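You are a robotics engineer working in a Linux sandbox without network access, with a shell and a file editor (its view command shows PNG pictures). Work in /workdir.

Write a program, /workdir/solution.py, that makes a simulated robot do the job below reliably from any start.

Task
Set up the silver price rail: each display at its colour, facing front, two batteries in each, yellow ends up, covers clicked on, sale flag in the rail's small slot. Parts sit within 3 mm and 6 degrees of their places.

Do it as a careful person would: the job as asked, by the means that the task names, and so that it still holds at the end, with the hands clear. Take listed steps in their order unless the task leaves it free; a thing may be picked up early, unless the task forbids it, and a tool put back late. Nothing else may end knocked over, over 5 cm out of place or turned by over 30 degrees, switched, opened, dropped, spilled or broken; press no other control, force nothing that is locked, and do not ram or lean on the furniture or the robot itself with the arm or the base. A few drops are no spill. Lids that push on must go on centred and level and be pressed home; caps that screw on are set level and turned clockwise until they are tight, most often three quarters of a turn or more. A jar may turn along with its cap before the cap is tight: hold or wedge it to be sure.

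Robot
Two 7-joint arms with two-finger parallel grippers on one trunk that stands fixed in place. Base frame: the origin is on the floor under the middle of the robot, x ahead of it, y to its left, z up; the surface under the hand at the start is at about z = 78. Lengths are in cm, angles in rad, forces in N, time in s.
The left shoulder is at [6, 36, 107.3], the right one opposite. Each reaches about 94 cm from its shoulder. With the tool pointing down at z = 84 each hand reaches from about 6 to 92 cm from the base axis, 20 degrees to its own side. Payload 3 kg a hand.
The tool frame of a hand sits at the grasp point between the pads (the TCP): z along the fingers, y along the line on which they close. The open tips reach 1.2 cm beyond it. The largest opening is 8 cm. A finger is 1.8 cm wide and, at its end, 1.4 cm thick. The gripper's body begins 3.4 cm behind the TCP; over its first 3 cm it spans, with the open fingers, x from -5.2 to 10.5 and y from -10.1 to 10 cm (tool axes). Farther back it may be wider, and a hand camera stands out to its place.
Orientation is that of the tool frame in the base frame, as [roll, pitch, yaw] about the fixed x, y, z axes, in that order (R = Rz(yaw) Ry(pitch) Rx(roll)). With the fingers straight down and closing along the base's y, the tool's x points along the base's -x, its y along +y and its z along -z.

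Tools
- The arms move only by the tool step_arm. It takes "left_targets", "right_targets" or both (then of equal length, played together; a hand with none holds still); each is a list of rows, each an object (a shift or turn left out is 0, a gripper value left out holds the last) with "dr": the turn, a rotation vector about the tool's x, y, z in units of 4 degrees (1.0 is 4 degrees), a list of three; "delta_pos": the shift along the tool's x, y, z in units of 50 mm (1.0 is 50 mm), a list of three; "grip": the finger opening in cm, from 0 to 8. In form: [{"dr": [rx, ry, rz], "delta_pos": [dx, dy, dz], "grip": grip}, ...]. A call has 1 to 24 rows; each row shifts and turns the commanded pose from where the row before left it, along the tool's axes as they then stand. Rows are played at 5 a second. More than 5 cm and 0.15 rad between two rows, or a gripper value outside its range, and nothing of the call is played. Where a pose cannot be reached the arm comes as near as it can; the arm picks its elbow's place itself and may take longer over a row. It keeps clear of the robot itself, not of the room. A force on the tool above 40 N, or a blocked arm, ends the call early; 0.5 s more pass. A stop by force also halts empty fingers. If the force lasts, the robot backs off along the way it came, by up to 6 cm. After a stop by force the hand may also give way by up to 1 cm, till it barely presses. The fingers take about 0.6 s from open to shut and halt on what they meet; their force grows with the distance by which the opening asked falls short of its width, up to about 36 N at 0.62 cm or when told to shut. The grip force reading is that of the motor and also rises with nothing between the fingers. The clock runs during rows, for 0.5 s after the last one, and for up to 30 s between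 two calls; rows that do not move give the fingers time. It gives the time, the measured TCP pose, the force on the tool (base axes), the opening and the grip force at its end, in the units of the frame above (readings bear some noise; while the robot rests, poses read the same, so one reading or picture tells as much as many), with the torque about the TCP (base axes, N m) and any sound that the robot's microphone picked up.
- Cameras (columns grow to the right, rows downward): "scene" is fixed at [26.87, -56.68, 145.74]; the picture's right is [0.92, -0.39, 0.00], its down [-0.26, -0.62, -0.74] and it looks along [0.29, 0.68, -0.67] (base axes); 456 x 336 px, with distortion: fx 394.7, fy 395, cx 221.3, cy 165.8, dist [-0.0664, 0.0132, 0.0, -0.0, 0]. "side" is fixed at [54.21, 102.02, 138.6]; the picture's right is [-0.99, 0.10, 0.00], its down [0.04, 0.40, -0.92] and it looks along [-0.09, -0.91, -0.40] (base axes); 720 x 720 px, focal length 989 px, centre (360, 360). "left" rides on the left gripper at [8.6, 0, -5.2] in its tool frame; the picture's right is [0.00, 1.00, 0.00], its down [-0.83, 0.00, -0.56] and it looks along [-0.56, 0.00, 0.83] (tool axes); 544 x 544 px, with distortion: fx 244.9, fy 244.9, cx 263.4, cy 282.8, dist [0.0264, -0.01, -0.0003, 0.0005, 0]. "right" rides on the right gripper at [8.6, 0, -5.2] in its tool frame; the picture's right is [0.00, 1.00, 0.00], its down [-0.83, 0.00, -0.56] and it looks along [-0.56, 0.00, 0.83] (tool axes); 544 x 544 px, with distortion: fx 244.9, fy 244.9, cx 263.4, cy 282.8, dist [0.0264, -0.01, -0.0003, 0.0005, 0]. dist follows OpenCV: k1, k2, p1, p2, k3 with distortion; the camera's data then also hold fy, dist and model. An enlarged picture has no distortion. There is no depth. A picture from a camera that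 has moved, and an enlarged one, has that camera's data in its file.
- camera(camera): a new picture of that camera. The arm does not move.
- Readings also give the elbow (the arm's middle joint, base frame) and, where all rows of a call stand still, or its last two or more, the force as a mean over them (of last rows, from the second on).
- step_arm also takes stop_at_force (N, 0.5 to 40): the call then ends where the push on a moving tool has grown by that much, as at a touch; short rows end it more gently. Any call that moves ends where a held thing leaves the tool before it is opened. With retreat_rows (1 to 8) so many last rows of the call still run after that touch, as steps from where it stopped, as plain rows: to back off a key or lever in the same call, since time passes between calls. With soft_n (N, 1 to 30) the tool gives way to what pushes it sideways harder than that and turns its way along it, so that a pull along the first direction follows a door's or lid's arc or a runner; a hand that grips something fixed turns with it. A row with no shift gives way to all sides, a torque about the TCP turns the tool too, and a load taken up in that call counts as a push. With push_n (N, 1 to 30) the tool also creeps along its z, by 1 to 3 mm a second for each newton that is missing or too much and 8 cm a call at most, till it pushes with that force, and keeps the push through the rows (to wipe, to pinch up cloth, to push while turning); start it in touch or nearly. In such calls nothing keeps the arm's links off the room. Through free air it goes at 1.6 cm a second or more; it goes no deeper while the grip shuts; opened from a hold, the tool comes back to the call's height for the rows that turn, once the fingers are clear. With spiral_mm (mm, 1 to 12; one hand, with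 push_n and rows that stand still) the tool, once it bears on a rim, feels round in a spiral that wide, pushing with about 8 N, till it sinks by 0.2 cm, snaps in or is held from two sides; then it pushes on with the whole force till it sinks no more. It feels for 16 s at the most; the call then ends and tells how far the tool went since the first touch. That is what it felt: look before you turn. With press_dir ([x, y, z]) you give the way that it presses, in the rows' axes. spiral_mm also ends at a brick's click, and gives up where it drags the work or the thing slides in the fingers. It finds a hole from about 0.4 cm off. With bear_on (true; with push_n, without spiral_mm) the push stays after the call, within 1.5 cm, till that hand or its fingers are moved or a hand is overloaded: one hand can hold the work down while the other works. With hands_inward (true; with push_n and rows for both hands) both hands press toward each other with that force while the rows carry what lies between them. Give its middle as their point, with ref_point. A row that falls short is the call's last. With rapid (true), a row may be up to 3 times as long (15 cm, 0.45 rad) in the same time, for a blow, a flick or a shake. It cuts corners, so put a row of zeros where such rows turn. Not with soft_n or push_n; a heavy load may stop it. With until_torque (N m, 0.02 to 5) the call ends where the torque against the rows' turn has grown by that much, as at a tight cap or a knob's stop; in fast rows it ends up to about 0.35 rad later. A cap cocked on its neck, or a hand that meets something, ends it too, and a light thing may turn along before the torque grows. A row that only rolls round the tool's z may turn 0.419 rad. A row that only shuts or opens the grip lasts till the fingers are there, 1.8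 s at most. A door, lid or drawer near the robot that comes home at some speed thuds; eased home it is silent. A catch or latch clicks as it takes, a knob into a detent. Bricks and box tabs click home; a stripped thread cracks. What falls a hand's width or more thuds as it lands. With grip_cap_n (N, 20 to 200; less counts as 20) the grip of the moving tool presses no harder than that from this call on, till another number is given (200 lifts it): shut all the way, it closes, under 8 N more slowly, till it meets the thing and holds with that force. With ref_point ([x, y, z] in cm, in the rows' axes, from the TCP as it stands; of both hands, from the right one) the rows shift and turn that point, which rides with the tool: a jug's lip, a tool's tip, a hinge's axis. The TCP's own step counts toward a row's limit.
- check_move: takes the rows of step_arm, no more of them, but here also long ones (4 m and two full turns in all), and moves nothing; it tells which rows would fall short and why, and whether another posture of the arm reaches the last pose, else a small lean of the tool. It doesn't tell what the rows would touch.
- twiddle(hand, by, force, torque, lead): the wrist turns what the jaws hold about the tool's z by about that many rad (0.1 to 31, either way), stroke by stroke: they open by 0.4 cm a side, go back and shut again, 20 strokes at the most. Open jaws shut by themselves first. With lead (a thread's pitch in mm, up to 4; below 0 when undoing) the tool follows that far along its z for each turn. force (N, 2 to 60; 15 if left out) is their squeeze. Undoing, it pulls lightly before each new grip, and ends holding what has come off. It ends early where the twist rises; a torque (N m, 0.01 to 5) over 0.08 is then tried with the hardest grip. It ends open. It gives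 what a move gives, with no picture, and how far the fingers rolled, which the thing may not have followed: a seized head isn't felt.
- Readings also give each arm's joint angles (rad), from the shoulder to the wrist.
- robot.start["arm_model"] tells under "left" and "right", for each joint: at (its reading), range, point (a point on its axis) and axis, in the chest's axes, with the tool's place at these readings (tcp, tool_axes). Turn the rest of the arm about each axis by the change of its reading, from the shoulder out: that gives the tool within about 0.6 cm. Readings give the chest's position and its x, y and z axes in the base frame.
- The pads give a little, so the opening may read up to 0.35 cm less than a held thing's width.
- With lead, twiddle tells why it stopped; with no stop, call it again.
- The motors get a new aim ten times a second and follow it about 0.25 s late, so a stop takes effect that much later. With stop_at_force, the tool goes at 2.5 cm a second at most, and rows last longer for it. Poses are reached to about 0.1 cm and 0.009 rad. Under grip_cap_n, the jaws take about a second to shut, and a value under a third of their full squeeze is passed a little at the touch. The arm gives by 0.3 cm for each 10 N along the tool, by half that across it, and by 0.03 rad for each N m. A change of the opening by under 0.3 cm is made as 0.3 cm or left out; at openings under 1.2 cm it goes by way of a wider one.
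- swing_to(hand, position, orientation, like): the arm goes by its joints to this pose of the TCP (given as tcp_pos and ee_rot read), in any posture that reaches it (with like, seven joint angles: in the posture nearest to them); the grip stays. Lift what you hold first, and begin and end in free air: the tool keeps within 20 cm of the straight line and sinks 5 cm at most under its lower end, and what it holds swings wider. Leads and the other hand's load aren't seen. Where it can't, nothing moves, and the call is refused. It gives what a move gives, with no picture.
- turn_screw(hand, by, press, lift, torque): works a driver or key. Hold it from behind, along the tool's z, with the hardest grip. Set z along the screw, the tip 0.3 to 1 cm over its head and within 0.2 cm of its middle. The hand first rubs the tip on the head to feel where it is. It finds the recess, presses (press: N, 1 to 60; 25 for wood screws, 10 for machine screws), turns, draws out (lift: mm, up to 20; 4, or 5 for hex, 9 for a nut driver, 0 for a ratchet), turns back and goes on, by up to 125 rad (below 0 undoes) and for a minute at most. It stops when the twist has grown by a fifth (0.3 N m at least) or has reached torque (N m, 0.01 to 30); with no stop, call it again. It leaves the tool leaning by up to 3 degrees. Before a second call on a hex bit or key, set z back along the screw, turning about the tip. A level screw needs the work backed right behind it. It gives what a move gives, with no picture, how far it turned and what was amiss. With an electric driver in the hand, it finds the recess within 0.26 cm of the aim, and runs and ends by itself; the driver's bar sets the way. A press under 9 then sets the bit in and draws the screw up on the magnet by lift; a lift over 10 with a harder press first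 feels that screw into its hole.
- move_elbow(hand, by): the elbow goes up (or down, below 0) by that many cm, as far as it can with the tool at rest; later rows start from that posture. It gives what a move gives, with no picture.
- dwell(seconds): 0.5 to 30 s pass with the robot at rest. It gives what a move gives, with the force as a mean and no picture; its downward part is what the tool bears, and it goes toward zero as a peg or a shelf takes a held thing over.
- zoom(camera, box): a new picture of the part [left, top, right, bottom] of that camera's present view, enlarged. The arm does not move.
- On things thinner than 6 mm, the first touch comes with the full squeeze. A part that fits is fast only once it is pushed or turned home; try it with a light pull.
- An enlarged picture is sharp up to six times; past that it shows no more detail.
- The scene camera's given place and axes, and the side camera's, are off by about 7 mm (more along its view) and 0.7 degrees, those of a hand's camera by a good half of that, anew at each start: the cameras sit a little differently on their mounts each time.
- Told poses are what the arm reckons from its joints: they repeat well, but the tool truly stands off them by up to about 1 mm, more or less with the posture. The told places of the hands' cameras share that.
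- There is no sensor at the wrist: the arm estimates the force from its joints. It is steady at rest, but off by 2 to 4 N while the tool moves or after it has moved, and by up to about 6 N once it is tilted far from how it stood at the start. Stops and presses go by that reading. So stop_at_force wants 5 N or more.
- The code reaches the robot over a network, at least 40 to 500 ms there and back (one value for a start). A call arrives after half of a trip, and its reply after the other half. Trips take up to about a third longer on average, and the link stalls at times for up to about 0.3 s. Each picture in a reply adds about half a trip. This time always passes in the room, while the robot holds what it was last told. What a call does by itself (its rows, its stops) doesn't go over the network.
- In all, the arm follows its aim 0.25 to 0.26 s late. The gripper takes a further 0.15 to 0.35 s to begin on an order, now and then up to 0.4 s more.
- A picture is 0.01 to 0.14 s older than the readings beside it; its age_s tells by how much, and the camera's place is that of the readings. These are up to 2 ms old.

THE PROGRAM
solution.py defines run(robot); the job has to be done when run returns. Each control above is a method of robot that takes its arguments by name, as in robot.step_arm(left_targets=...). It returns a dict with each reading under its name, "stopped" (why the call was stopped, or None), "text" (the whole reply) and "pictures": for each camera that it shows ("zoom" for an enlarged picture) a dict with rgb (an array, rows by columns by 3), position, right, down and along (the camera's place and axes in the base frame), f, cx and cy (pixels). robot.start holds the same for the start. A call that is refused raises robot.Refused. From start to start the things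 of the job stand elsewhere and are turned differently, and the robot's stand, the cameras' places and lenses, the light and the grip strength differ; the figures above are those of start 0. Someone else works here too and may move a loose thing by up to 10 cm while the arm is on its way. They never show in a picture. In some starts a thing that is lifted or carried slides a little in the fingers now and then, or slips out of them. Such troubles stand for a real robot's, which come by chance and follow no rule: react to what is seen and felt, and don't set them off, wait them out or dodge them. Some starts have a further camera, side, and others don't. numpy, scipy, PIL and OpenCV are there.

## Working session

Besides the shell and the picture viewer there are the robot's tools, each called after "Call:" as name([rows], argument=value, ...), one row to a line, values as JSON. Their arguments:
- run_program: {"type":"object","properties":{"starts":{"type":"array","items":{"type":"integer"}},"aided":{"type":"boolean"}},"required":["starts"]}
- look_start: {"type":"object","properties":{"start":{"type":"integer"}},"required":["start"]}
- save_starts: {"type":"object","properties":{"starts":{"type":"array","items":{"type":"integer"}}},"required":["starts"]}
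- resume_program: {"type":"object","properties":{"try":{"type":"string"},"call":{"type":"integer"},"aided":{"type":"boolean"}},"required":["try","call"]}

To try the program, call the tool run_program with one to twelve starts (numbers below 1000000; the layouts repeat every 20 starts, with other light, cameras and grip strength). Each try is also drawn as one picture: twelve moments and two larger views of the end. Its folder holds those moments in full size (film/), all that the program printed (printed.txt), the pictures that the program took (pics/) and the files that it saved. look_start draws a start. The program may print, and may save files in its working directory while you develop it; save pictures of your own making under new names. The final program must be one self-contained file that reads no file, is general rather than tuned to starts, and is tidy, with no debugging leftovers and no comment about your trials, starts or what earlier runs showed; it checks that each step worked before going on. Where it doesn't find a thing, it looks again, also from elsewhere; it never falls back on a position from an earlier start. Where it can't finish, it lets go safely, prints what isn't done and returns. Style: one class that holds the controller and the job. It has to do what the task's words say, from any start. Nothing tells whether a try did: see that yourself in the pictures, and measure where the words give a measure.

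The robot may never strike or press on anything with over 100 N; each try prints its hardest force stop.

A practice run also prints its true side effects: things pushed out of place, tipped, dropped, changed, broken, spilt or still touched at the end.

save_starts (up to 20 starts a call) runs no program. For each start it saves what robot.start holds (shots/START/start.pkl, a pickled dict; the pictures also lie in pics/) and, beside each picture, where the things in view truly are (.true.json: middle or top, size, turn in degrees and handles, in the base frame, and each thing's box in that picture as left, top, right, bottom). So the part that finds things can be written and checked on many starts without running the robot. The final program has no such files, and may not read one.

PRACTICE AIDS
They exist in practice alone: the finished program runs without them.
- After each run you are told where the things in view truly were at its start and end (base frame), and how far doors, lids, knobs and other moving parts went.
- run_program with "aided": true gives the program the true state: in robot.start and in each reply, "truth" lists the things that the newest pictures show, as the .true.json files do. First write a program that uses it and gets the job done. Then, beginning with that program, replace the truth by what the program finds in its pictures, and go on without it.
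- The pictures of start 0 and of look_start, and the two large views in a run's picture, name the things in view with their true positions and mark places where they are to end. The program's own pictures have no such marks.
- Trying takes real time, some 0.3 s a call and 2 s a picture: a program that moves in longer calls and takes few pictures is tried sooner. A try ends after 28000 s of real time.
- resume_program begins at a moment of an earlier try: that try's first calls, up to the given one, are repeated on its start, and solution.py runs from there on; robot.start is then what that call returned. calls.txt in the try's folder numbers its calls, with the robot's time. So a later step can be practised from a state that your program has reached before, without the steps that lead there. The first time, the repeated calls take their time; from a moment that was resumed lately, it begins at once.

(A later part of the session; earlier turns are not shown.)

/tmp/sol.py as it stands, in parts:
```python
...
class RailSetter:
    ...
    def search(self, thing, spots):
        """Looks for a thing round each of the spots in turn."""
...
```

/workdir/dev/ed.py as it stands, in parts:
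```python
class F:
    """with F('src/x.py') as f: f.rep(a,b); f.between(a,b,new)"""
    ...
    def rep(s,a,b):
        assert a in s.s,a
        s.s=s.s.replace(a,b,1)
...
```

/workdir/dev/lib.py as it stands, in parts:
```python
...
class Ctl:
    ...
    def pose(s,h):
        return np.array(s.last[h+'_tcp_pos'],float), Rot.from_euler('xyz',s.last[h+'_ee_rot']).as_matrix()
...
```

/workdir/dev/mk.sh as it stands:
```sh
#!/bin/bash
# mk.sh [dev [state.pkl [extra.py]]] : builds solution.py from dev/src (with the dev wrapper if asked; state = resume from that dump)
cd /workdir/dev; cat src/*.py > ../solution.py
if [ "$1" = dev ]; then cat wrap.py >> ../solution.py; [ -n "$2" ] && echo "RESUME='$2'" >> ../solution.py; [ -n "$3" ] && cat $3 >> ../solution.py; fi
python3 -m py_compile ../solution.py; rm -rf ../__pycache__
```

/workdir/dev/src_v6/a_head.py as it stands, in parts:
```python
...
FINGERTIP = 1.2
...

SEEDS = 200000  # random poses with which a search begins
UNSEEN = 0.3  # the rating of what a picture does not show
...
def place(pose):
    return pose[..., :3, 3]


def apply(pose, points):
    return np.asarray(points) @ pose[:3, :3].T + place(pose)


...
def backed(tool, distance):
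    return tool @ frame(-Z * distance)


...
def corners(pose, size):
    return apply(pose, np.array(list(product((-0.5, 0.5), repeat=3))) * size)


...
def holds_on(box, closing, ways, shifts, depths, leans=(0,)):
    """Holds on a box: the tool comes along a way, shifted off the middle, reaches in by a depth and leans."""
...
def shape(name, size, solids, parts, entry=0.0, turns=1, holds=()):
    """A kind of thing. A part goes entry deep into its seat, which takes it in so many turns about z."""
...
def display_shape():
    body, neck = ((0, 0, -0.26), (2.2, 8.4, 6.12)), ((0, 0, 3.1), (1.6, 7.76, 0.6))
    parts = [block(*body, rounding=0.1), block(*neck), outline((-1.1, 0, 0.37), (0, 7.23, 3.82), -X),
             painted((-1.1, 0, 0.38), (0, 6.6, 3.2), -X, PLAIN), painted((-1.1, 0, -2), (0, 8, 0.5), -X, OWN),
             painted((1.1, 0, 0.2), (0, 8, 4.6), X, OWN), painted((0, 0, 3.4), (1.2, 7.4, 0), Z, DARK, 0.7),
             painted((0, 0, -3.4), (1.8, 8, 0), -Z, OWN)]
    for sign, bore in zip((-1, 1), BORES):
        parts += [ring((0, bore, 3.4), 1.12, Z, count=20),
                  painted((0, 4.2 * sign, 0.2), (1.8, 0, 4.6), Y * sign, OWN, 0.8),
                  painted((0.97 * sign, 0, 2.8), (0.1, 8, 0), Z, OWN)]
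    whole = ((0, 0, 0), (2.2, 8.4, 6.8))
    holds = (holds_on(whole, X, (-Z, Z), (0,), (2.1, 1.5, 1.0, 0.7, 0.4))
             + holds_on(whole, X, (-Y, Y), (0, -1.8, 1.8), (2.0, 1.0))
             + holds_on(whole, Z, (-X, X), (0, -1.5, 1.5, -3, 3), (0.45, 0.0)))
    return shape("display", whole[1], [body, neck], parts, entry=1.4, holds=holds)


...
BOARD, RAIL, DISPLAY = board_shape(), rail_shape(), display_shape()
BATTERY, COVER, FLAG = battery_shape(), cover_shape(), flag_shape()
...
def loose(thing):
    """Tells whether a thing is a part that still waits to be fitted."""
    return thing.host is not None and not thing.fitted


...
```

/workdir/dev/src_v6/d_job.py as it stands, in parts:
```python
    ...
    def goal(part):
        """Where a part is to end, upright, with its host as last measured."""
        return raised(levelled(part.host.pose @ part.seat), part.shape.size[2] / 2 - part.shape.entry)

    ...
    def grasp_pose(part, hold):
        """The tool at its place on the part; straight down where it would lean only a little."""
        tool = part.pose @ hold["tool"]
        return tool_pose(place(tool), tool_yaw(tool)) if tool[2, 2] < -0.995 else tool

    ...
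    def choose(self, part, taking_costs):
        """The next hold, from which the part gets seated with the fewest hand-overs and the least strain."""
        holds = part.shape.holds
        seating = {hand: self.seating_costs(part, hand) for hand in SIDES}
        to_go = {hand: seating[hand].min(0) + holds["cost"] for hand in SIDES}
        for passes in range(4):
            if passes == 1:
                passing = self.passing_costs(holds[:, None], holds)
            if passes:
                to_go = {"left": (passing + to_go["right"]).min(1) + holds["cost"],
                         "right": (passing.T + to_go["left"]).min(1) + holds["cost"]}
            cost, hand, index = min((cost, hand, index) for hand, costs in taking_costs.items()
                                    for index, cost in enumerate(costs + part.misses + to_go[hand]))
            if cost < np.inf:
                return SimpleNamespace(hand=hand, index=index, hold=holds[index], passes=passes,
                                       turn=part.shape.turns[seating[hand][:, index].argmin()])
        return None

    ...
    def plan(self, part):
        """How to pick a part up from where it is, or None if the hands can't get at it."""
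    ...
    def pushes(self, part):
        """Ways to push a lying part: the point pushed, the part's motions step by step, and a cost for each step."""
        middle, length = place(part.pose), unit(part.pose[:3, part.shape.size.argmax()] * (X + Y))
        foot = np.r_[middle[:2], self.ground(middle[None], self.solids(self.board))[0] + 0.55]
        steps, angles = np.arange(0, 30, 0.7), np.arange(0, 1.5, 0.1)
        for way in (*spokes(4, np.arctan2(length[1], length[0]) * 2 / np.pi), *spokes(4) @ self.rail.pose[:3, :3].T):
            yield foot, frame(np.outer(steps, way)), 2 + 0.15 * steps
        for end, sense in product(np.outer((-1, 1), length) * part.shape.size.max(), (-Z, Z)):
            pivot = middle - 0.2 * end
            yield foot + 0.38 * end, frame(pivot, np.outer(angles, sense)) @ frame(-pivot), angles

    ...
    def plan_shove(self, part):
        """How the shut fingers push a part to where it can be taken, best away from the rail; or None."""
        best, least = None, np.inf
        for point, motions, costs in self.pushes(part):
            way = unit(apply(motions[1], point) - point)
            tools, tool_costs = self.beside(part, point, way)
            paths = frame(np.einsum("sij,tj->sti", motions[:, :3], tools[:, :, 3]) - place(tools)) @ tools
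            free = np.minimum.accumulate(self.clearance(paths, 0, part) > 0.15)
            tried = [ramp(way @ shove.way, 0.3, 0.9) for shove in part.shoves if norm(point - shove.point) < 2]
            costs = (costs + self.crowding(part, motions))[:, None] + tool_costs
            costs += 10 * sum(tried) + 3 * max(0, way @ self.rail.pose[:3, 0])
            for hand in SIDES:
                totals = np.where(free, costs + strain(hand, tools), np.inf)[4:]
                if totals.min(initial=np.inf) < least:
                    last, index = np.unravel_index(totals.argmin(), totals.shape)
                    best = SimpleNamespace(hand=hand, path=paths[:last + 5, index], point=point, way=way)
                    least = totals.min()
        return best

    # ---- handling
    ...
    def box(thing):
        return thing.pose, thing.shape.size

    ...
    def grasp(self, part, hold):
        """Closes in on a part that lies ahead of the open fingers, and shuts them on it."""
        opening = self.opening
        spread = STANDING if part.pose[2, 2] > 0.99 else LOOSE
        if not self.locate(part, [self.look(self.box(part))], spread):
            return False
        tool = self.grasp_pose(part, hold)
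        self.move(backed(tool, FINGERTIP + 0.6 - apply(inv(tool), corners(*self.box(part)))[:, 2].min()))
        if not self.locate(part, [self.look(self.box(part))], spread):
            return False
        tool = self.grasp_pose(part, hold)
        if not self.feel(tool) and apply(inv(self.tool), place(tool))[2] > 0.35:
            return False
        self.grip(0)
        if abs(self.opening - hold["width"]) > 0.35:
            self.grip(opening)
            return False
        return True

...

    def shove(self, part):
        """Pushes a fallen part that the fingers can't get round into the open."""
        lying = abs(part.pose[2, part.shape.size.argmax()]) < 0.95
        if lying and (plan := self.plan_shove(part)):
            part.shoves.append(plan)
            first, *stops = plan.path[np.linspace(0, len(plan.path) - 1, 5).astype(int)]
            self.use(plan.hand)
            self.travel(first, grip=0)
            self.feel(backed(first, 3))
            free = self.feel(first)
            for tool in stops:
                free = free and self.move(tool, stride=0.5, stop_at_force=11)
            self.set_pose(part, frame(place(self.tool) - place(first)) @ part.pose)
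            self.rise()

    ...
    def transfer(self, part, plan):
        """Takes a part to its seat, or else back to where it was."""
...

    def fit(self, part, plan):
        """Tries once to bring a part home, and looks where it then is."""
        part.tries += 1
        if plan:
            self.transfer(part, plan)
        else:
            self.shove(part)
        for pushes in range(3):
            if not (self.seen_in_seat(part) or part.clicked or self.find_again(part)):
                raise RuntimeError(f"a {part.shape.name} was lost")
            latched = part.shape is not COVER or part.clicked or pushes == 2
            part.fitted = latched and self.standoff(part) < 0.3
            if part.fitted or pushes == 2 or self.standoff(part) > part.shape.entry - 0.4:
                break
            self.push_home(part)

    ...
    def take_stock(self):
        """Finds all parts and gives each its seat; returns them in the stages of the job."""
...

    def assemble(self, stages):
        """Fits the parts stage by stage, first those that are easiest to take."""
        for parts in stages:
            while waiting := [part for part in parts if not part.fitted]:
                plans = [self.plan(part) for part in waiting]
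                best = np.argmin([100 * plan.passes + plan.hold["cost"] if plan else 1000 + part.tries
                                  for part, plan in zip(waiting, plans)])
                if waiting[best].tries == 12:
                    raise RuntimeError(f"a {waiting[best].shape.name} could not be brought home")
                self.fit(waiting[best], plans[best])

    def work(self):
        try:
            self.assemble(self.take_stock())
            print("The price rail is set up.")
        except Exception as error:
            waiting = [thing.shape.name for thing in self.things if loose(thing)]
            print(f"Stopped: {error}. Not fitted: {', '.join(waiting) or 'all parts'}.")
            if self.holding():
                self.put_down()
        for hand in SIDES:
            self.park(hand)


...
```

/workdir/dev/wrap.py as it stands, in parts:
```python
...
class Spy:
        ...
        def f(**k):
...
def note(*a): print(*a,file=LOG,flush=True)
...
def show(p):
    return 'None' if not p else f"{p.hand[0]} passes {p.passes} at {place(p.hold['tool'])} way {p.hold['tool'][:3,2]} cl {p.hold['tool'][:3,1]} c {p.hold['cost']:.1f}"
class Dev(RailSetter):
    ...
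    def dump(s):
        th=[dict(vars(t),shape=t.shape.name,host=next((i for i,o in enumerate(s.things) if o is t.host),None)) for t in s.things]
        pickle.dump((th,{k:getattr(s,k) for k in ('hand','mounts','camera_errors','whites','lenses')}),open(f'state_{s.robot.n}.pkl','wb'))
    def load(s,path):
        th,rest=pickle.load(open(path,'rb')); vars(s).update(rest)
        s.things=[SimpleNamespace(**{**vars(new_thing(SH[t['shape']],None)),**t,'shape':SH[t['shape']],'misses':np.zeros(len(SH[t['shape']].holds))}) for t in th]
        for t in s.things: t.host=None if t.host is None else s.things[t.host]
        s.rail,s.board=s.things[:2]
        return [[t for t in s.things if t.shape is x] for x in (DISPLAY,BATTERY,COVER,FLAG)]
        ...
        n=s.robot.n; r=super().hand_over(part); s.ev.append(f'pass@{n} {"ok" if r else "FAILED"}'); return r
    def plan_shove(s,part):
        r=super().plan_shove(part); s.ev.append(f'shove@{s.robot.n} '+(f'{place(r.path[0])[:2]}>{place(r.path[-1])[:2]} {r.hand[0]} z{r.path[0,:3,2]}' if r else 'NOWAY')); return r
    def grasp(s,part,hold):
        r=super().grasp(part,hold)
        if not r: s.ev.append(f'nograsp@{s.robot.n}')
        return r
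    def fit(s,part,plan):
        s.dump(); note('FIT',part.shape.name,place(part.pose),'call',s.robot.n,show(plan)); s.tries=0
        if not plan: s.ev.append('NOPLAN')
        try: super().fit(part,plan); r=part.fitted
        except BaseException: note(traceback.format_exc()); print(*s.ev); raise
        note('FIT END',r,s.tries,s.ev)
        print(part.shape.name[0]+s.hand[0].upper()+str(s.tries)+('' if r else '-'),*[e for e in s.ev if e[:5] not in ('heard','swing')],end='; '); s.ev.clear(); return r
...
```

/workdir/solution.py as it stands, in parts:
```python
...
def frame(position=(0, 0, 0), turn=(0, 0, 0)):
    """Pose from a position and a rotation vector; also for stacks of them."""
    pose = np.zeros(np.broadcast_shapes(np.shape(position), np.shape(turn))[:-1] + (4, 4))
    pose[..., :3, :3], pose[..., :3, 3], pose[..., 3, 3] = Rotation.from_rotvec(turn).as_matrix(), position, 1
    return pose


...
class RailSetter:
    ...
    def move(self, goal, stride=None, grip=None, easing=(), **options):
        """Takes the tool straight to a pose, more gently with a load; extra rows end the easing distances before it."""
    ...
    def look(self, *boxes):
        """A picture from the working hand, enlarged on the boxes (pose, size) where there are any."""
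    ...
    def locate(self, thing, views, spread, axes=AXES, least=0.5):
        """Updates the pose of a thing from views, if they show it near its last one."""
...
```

```bash
cd /workdir/dev; cat ed.py; python3 - <<'E'
from ed import F
with F('src/a_head.py') as f:
    f.rep("holds_on(whole, X, (-Z, Z), (0,), (2.1, 1.5, 1.0, 0.7, 0.4))","holds_on(whole, X, (-Z, Z), (0, -2.5, 2.5), (2.1, 1.5, 1.0, 0.7, 0.4))")
with F('src/d_job.py') as f:
    f.rep("""                return SimpleNamespace(hand=hand, index=index, hold=holds[index], passes=passes,
""","""                return SimpleNamespace(part=part, hand=hand, index=index, hold=holds[index], passes=passes,
""")
    f.rep('''        """How the shut fingers push a part to where it can be taken, best away from the rail; or None."""
        best, least = None, np.inf
        for point, motions, costs in self.pushes(part):
''','''        """How the shut fingers push a lying part to where it can be taken, best away from the rail."""
        best = SimpleNamespace(part=part, cost=np.inf)
        lying = abs(part.pose[2, :3]) @ part.shape.size < 0.8 * part.shape.size.max()
        for point, motions, costs in self.pushes(part) if lying else ():
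''')
    f.rep('''                if totals.min(initial=np.inf) < least:
                    last, index = np.unravel_index(totals.argmin(), totals.shape)
                    best = SimpleNamespace(hand=hand, path=paths[:last + 5, index], point=point, way=way)
                    least = totals.min()
        return best
''','''                if totals.min(initial=np.inf) < best.cost:
                    last, index = np.unravel_index(totals.argmin(), totals.shape)
                    best = SimpleNamespace(part=part, cost=totals.min(), hand=hand, path=paths[:last + 5, index],
                                           point=point, way=way)
        return best
''')
    f.rep('''        if not self.locate(part, [self.look(self.box(part))], spread):
            return False
        tool = self.grasp_pose(part, hold)
        self.move(backed(tool, FINGERTIP + 0.6 - apply(inv(tool), corners(*self.box(part)))[:, 2].min()))
        if not self.locate(part, [self.look(self.box(part))], spread):
            return False
''','''        far = self.look(self.box(part))
        if not self.locate(part, [far], spread):
            return False
        tool = self.grasp_pose(part, hold)
        self.move(backed(tool, FINGERTIP + 0.6 - apply(inv(tool), corners(*self.box(part)))[:, 2].min()))
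        near = self.look(self.box(part))
        if not (self.locate(part, [near], spread) or self.locate(part, [far, near], spread)):
            return False
''')
    f.rep('''    def shove(self, part):
        """Pushes a fallen part that the fingers can't get round into the open."""
        lying = abs(part.pose[2, part.shape.size.argmax()]) < 0.95
        if lying and (plan := self.plan_shove(part)):
''','''    def shove(self, part, plan):
        """Pushes a fallen part that the fingers can't get round into the open."""
        if plan.cost < np.inf:
''')
    f.rep('''    def fit(self, part, plan):
        """Tries once to bring a part home, and looks where it then is."""
        part.tries += 1
        if plan:
            self.transfer(part, plan)
        else:
            self.shove(part)
        for pushes''','''    def check(self, part):
        """Looks where a part has got to, and presses it home if it is in its seat."""
        for pushes''')
    a=f.s.index('    def assemble(self, stages):'); b=f.s.index('    def work(self):')
    f.s=f.s[:a]+'''    def ready(self, part):
        """Tells whether a part waits to be fitted, with its host and all that goes under it at home."""
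        under = [other for other in self.things
                 if other.host is part.host and place(other.seat)[2] < place(part.seat)[2]]
        return loose(part) and not any(map(loose, [part.host] + under))

    def next_step(self, stages):
        """What to do next and how: stage by stage, the easiest part first. A hemmed-in part waits for more room."""
        shoves = []
        for parts in stages:
            ready = list(filter(self.ready, parts))
            if plans := list(filter(None, map(self.plan, ready))):
                return self.transfer, min(plans, key=lambda plan: 100 * plan.passes + plan.hold["cost"])
            shoves += map(self.plan_shove, ready)
            if any(plan.cost < PROMISING for plan in shoves):
                break
        return self.shove, min(shoves, key=lambda plan: (plan.cost, plan.part.tries))

    def attempt(self, action, plan):
        """Tries once to bring a part home, or nearer to that."""
        part = plan.part
        if part.tries == TRIES:
            raise RuntimeError(f"a {part.shape.name} could not be brought home")
        part.tries += 1
        action(part, plan)
        self.check(part)

'''+f.s[b:]
    f.rep('''            self.assemble(self.take_stock())
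''','''            stages = self.take_stock()
            while any(map(loose, self.things)):
                self.attempt(*self.next_step(stages))
''')
with F('src/a_head.py') as f:
    f.rep('''SEEDS = 200000''','''TRIES = 12  # for each part
PROMISING = 2.5  # the highest cost of a shove that is likely to free a part
SEEDS = 200000''')
E
python3 - <<'E'
import re
s=open('/workdir/dev/wrap.py').read()
a=s.index('    def plan_shove(s,part):'); b=s.index('    def grasp(s,part,hold):')
s=s[:a]+'''    def shove(s,part,r):
        s.ev.append(f'shove@{s.robot.n} '+(f'c{r.cost:.1f} {apply(inv(s.rail.pose),place(r.path[0]))[:2].round(1)}>{apply(inv(s.rail.pose),place(r.path[-1]))[:2].round(1)} {r.hand[0]} z{r.path[0,2,2]:.2f}' if r.cost<np.inf else 'NOWAY')); return super().shove(part,r)
'''+s[b:]
a=s.index('    def fit(s,part,plan):'); b=s.index("        note('FIT END'")
s=s[:a]+'''    def attempt(s,action,plan):
        part=plan.part; s.dump(); note('FIT',part.shape.name,place(part.pose),'call',s.robot.n,show(hasattr(plan,'hold') and plan)); s.tries=0
        try: super().attempt(action,plan); r=part.fitted
        except BaseException: note(traceback.format_exc()); print(*s.ev); s.ev.clear(); raise
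'''+s[b:]
open('/workdir/dev/wrap.py','w').write(s)
s=open('/workdir/dev/stress.py').read()
a=s.index('def assemble'); 
s=s[:a]+'''base_attempt=Dev.attempt
def attempt(s,action,plan):
    part=plan.part
    try: base_attempt(s,action,plan)
    except RuntimeError as e:
        print('\\nGAVE UP',part.shape.name,e); s.ev.clear()
        if part.shape is DISPLAY: raise
        part.fitted=True
        if part.tries<TRIES: s.things=[t for t in s.things if t is not part]
Dev.pick,Dev.play,Dev.attempt,Dev.line_up=pick,play,attempt,line_up
'''
open('/workdir/dev/stress.py','w').write(s)
E
./mk.sh; awk 'length>120' ../solution.py; cat > q8.py <<'E'
from p1 import *
for st in ('056_start43/state_24','056_start43/state_133','050_start5/state_109','056_start53/state_139','056_start39/state_323','056_start35/state_244','056_start39/state_566'):
    c=load(f'../runs/{st}.pkl')
    for t in c.things: t.shoves=[]; t.tries=0
    stages=[[t for t in c.things if t.shape is x] for x in (DISPLAY,BATTERY,COVER,FLAG)]
    o=[]; t0=time.time()
    while any(map(loose,c.things)):
        a,p=c.next_step(stages); t=p.part
        if a.__name__=='shove': o.append(f'SHOVE {t.shape.name} {p.cost:.1f}'); break
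        o.append(f'{t.shape.name[0]}{p.hand[0].upper()}{p.passes}/{p.hold["cost"]:.1f}'); t.pose=c.goal(t); t.fitted=True; c.hand=p.hand
    print(st,*o,'%.0fs'%(time.time()-t0))
E
python3 q8.py
```

```text
class F:
    """with F('src/x.py') as f: f.rep(a,b); f.between(a,b,new)"""
    def __init__(s,p): s.p='/workdir/dev/'+p
    def __enter__(s): s.s=open(s.p).read(); return s
    def __exit__(s,e,*a):
        if e is None: open(s.p,'w').write(s.s)
    def rep(s,a,b):
        assert a in s.s,a
        s.s=s.s.replace(a,b,1)
    def between(s,a,b,new):
        i=s.s.index(a); j=s.s.index(b,i) if b else len(s.s); s.s=s.s[:i]+new+s.s[j:]
056_start43/state_24 dR0/0.0 dR0/0.0 dR0/4.2 bR0/0.0 bR0/0.0 bR0/0.0 bR0/0.0 bR0/0.0 bR0/0.0 cR0/0.0 cR0/0.0 cR0/0.0 sR0/0.0 5s
056_start43/state_133 bR0/0.0 bR0/0.0 bR0/0.0 bR0/0.0 cR0/0.0 cR0/2.0 sR0/0.0 SHOVE display 3.4 31s
050_start5/state_109 bL0/0.0 bL0/0.0 bL0/0.0 bL0/0.0 cL0/0.0 sL0/0.0 SHOVE display 17.5 51s
056_start53/state_139 dL0/2.5 bL0/0.0 bL0/0.0 bL0/0.0 bL0/0.0 bL0/0.0 bL0/0.0 cL0/0.0 cL0/0.0 cL0/0.0 sL0/0.0 4s
056_start39/state_323 cL0/0.0 cL0/0.0 sL0/0.0 bR1/1.4 cR0/0.0 20s
056_start35/state_244 SHOVE battery 0.4 24s
056_start39/state_566 SHOVE cover -1.2 12s
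```

```bash
cd /workdir/dev; python3 - <<'E'
from ed import F
with F('src/d_job.py') as f:
    f.rep('''push a lying part to where it can be taken, best away from the rail."""''','''push a fallen part to where it can be taken, best away from the rail."""''')
    f.rep('''        lying = abs(part.pose[2, :3]) @ part.shape.size < 0.8 * part.shape.size.max()
        for point, motions, costs in self.pushes(part) if lying else ():
''','''        topples = abs(part.pose[2, :3]) @ part.shape.size > 0.8 * part.shape.size.max()
        for point, motions, costs in self.pushes(part):
''')
    f.rep("costs += 10 * sum(tried) + 3","costs += 10 * (sum(tried) + topples) + 3")
    f.rep("Ways to push a lying part: the point","Ways to push a part: the point")
E
./mk.sh dev /workdir/runs/056_start43/state_133.pkl; grep -n "tries" wrap.py | head -3
```

```text
29:        super().__init__(r); s.V=[]; s.M=[]; s.ev=r.ev; s.tries=0
44:        if p is None and s.rail and s.tries is not None: s.ev.append(f'nofit {thing.shape.name[:3]} M{len(s.M)-1} {s.rating:.2f}')
50:        s.tries+=1; return super().line_up(*a)
```

Call:
resume_program(try="056_start43", call=133, aided=true)

```text
start 43: the program ran to its end; ended at 814 s after 297 calls; force stops 0; side effects: none; picture: runs/057_start43/film.png
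truly, at the start (base frame, cm): price display middle [48.5, 4.1, 82.0], turned -90.0 degrees; battery middle [48.0, -16.0, 81.9], turned -90.0 degrees; battery middle [48.0, -20.5, 81.9], turned -90.0 degrees; price display middle [48.5, -7.3, 82.0], turned -90.0 degrees; battery middle [48.0, -25.0, 81.9], turned -90.0 degrees; battery middle [43.0, -16.0, 81.9], turned -90.0 degrees; price display middle [48.5, 15.5, 82.0], turned -90.0 degrees; battery middle [43.0, -20.5, 81.9], turned -90.0 degrees; battery middle [43.0, -25.0, 81.9], turned -90.0 degrees; sale flag middle [56.8, -23.5, 83.6], turned -90.0 degrees; battery cover middle [44.1, 1.8, 80.4], turned 104.0 degrees; battery cover middle [44.2, -9.9, 80.4], turned 87.0 degrees; battery cover middle [42.5, 15.5, 80.4], turned -90.0 degrees; delivery note middle [69.4, -20.0, 78.0], turned -95.0 degrees; crumpled paper middle [68.1, -5.6, 79.6]; spray bottle trigger middle [84.8, 2.0, 100.5], turned to -0.0 degrees (shut 0.0, open 20.0)
truly, at the end (base frame, cm): price display middle [57.5, 13.5, 84.4], turned -90.0 degrees; battery middle [57.5, 11.5, 86.6], turned -47.0 degrees; battery middle [57.5, 1.4, 86.6], turned 0.0 degrees; price display middle [57.5, 3.4, 84.4], turned -90.0 degrees; battery middle [57.5, -8.5, 86.6], turned -90.0 degrees; battery middle [57.5, 15.5, 86.6], turned -45.0 degrees; price display middle [57.5, -6.5, 84.4], turned -90.0 degrees; battery middle [57.5, 5.4, 86.6], turned -45.0 degrees; battery middle [57.5, -4.5, 86.6], turned -90.0 degrees; sale flag middle [57.5, -14.0, 85.8], turned -90.0 degrees; battery cover middle [57.5, 3.4, 88.2], turned 90.0 degrees; battery cover middle [57.5, -6.5, 88.2], turned 90.0 degrees; battery cover middle [57.5, 13.5, 88.2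], turned -90.0 degrees
truly, parts that move: spray bottle trigger turns from 0 (shut) to 20 (open) degrees: -0 at the start, -0 to -0 on the way, -0 at the end; right bench drawer slides from 0 (shut) to 380 (open) mm: 0 at the start, 0 to 0 on the way, 0 at the end
bR1; bR1; bR1; bR1; cR1; cR1 slid 0.5; sR1; dR0- shove@156 c3.3 [-14.6 -11.3]>[ -8.  -12.1] r z-1.00 refind@164 [-8.8 -5.7 -0.3] up-0.0; dL1 pass@189 ok pass@202 ok nofit rai M93 0.51; bL1; bL1; cL1; The price rail is set up.
real 1241 cpu 97 pics 95
```

```bash
cd /workdir; python3 - <<'E'
import glob,re,os
n=0
for f in sorted(glob.glob('runs/*/printed.txt')):
    r=os.path.basename(os.path.dirname(f))
    if int(r[:3])<31: continue
    t=open(f).read(); n+=1
    for seg in t.split(';'):
        if 'refind' in seg and not re.search('SLIP|DROP|shove|NOPLAN|pass@',seg):
            print(r, re.sub(r'\s+',' ',seg)[:150])
print(n)
E
head -5 runs/051_start206/calls.txt | cut -c1-200; grep -c . runs/051_start20[4-9]/calls.txt; grep -n -i "left the\|stopped" runs/051_start20[69]/calls.txt | cut -c1-200 | head
```

```text
031_start14  cL0 not yet nofit dis M174 0.28 refind rail@374 True [72.55 5.94 80.89] up1.00 e[ 1.15 -0.06 -1.01 -0.07 0.08 29. ] nofit dis M178 0.25 refind rail@3
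031_start14  cL0 not yet nograsp@467 refind cover@468 True [60.95 7.35 80.43] up-0.02 e[ 0.05 0.05 -0.07 -0.08 91.33 90. ]
031_start14  cL0 not yet nograsp@483 refind cover@484 True [60.94 7.38 80.47] up-0.02 e[ 0.04 0.08 -0.03 -0.12 91.42 90. ]
031_start14  cL0 not yet nograsp@499 refind cover@500 True [60.96 7.34 80.41] up-0.02 e[ 0.06 0.04 -0.09 -0.03 91.26 90. ]
031_start14  cL0 not yet nograsp@515 refind cover@516 True [60.94 7.36 80.44] up-0.02 e[ 0.04 0.06 -0.06 -0.03 91.39 90. ]
031_start14  cL0 not yet nograsp@531 refind cover@532 True [60.93 7.35 80.44] up-0.02 e[ 0.03 0.05 -0.06 -0.15 91.35 90. ]
031_start14  cL0 not yet nograsp@557 refind cover@558 True [60.95 7.36 80.44] up-0.02 e[ 0.05 0.06 -0.06 -0.08 91.36 90. ]
031_start15  slid 0.4 slid 0.5 heard thud, thud@252 swing_to@308 swing_to@332 refind battery@252 False [ 52.47 -19.97 82.79] up1.00 e[-0.53 -4.47 0.89 0. 1.01 0. 
031_start7  bR14 not yet slid 0.5 slid 0.5 slid 0.5 slid 0.5 refind battery@411 True [ 59.78 -20.64 81.48] up-0.00 e[-0.12 -0.04 -0.22 0. 90.18 90. ]
039_start3  the commanded pose is now the measured one refind battery@100 True [49.21 -7.32 79.07] up-0.01 e[ 0.01 0.08 -0.03 0. 90.36 90. ]
042_start3  the commanded pose is now the measured one refind battery@110 True [51.39 8.14 79.89] up-0.01 e[ 0.09 0.04 -0.01 0. 90.47 90. ]
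042_start3  the commanded pose is now the measured one refind battery@185 True [53.59 -0.28 79.89] up-0.00 e[ 0.09 0.02 -0.01 0. 90.23 90. ]
045_start3  l passes 0 at [0. 0. 0.8] way [ 0. 0. -1.] cl [-1. 0. 0.] c 0.0 cR0 not yet nograsp@123 swing_to@152 refind cover@124 True [ 42.33 -18.42 80.26] up1.
046_start3  l passes 1 at [ 0. 3. -0.75] way [0. 0. 1.] cl [1. 0. 0.] c 3.0 cL0 not yet nograsp@414 refind cover@415 True [51.05 -5.34 81.42] up-0.89 e[ 0.05 0.0
048_start114  nofit dis M76 0.24 nograsp@70 swing_to@127 refind display@70 False [63.46 5.15 81.86] up1.00 eNone Stopped: a display was lost. Not fitted: display, 
048_start120  nofit dis M72 0.22 nograsp@67 swing_to@145 swing_to@161 swing_to@189 refind display@67 False [53.52 8.3 81.9 ] up1.00 eNone Stopped: a display was lo
048_start123  cR0 not yet nograsp@316 refind cover@317 True [ 41.36 -19.77 79.58] up-0.56 eNone
048_start123  cR0 not yet nofit cov M170 0.49 nograsp@413 refind cover@413 True [34.93 -7.34 78.75] up-0.42 eNone
048_start123  cR0 not yet nograsp@508 refind cover@509 True [34.85 -9.04 78.68] up-0.46 eNone
049_start134  cL0 not yet nofit cov M163 0.45 nograsp@315 refind cover@316 True [56.81 15.01 80.28] up1.00 eNone
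050_start6  cL14- refind@488 [-18.3 0.5 -0.8] up-0.9
050_start6  the commanded pose is now the measured one nograsp@505 refind@506 [-18.3 0.5 -0.8] up-0.9
050_start6  the commanded pose is now the measured one LIMIT@531 (row 1: the arm would meet the other arm LIMIT@532 (row 1: the arm would meet the other arm LIMI
056_start35  bR0- nofit bat M122 0.33 nograsp@321 refind@322 [ -9.2 -11.7 -1.3] up-0.3
056_start38  bL0- LIMIT@139 (row 1: joint 4 at its end (1 is at the LIMIT@140 (row 1: joint 4 at its end (1 is at the LIMIT@142 (row 1: joint 4 at its end (1 is a
056_start38  bR0- nofit bat M129 0.12 nograsp@272 refind@272 [ -9.4 -17.1 1.1] up1.0
056_start38  the commanded pose is now the measured one nofit bat M133 0.25 nofit bat M134 0.39 nofit bat M135 0.27 nofit bat M137 0.29 nofit bat M138 0.49 nofit 
056_start39  bR0- nofit bat M148 0.30 nograsp@378 refind@379 [ -3.6 -25.4 -1. ] up-0.0
056_start39  bR0- nofit bat M151 0.30 nograsp@396 refind@397 [ -3.6 -25.4 -0.9] up-0.0
056_start39  bR0- nofit bat M154 0.30 nograsp@414 refind@415 [ -3.6 -25.4 -1. ] up-0.0
056_start39  bR0- nofit bat M157 0.43 nograsp@432 refind@433 [ -3.6 -25.4 -1. ] up-0.0
056_start39  bR0- nofit bat M160 0.30 nograsp@452 refind@453 [ -3.6 -25.5 -1. ] up-0.0
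056_start39  the commanded pose is now the measured one refind@590 [-9.6 3.3 -0.5] up1.0
056_start40  bR0- nofit bat M135 0.50 nograsp@268 refind@269 [ -5. -23.5 -0.9] up-0.0
102
1 2.7 s step_arm
2 6.4 s step_arm
3 9.1 s step_arm
4 9.3 s camera
5 11.3 s step_arm
runs/051_start204/calls.txt:313
runs/051_start205/calls.txt:317
runs/051_start206/calls.txt:449
runs/051_start207/calls.txt:314
runs/051_start208/calls.txt:314
runs/051_start209/calls.txt:343
```

View /workdir/runs/051_start206/film.png

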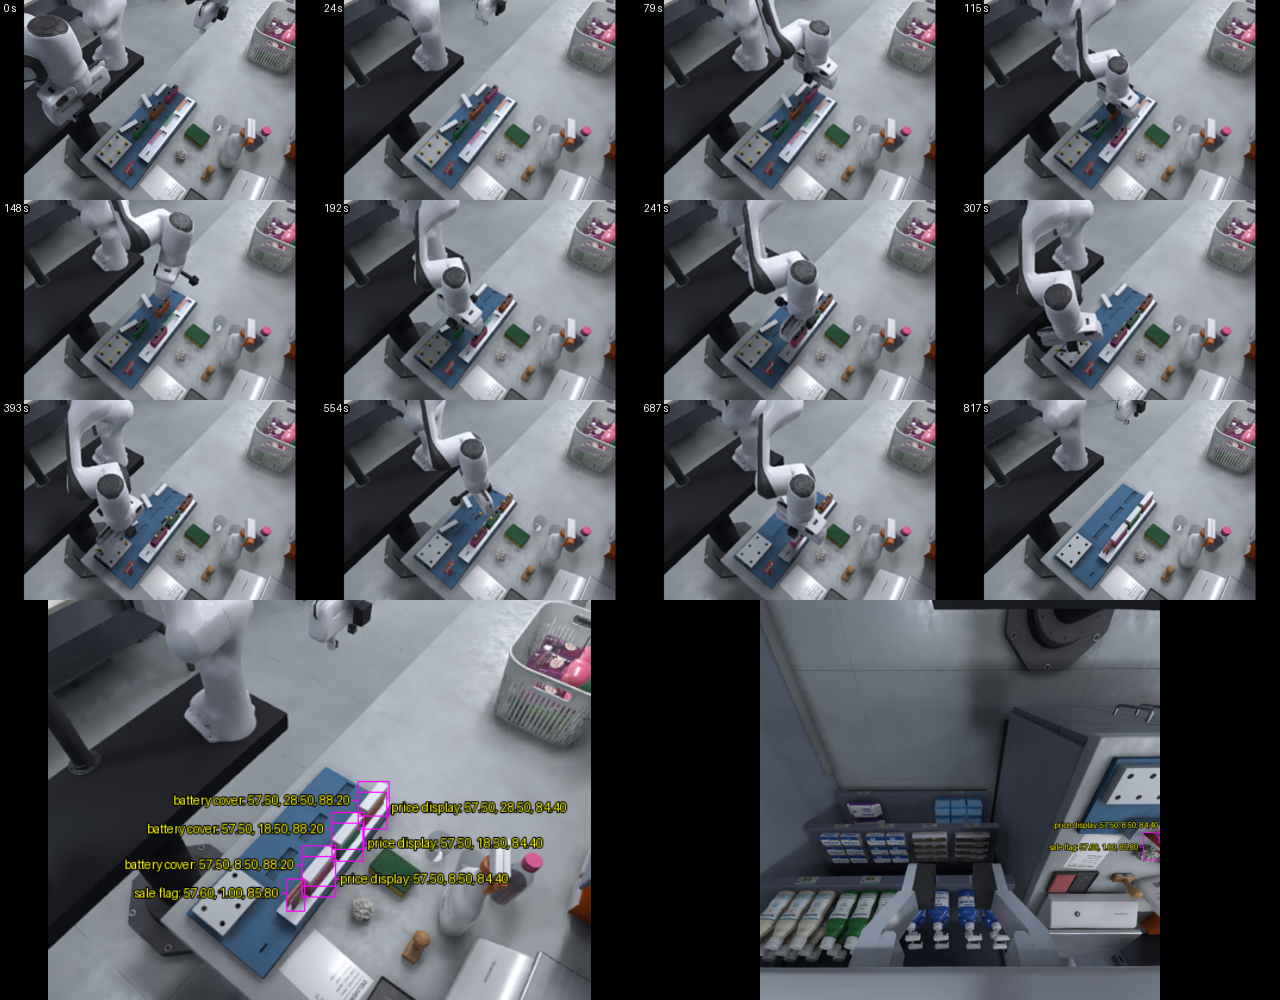

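```bash
cd /workdir; awk '{printf "%s", ($4=="step_arm"?"s":$4=="zoom"?"z":$4=="camera"?"C":"W")} END{print ""}' runs/051_start206/calls.txt | fold -w 100; ls runs/051_start206/pics | grep png | tr '\n' ' ' | cut -c1-600
```

```text
sssCsCsCsCsCsssCsCsCsCsCssszszsssszssszszszsszszszssssssCsCszszszszszszsssszssszszszsszszszsssszsssz
szszszszsszszszsssszssszszszsszszszssssssCsCszszszszszszsssszssszszszszsszszszssssssCsCszszszszszszs
ssszssszszszszsszszszssssszssszszszsszszszssszssszszssssssszssszszszsszszszssssssssCsCszszszszszszss
szssszszsssssszssszszssssssszssszszszsszszszsssszssszszszsssssszszszsssszssszszszsszszsszszsssssszsz
szsssszssszszszssssssszszszsssszssszszszszszsszss
000_left.png 000_right.png 000_scene.png 000_side.png 005_left.png 007_left.png 010_left.png 013_left.png 015_left.png 020_right.png 023_right.png 025_right.png 028_right.png 030_right.png 036_zoom.png 038_zoom.png 045_zoom.png 050_zoom.png 053_zoom.png 055_zoom.png 059_zoom.png 061_zoom.png 063_zoom.png 072_left.png 075_left.png 078_zoom.png 080_zoom.png 082_zoom.png 085_zoom.png 088_zoom.png 090_zoom.png 096_zoom.png 100_zoom.png 103_zoom.png 105_zoom.png 108_zoom.png 110_zoom.png 113_zoom.png 119_zoom.png 123_zoom.png 125_zoom.png 128_zoom.png 130_zoom.png 132_zoom.png 135_zoom.png 138_zoom
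```

```bash
cd /workdir/dev; cat > moved.py <<'E'

# harness: falsifies stored poses, as if things had been moved
base_attempt=Dev.attempt
def jolt(s,things,turn):
    way=s.dice.uniform(0,6.28); d=s.dice.uniform(2,9); c=place(things[0].pose)
    M=frame(c+d*np.array([np.cos(way),np.sin(way),0]),Z*s.dice.uniform(-turn,turn))@frame(-c)
    for t in things: t.pose=M@t.pose
    s.ev.append(f'MOVED {things[0].shape.name} {(place(things[0].pose)-c)[:2].round(0)}')
def attempt(s,action,plan):
    if not hasattr(s,'dice'):
        s.dice=np.random.default_rng(int(abs(s.robot.start['pictures']['left']['rgb'].astype(float).sum()))); s.k=-1
        s.when=s.dice.integers(0,13); s.board_too=s.dice.random()<0.4; s.parts={s.dice.integers(0,9),s.dice.integers(9,15)}
    s.k+=1
    if s.k==s.when: jolt(s,[s.board]+[t for t in s.things if t is not s.board] if s.board_too else [s.rail]+[t for t in s.things if t.fitted],0.12)
    elif s.k in s.parts: jolt(s,[plan.part],0.3)
    base_attempt(s,action,plan)
Dev.attempt=attempt
E
./mk.sh dev "" moved.py; tail -5 ../solution.py
```

```text
    s.k+=1
    if s.k==s.when: jolt(s,[s.board]+[t for t in s.things if t is not s.board] if s.board_too else [s.rail]+[t for t in s.things if t.fitted],0.12)
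    elif s.k in s.parts: jolt(s,[plan.part],0.3)
    base_attempt(s,action,plan)
Dev.attempt=attempt
```

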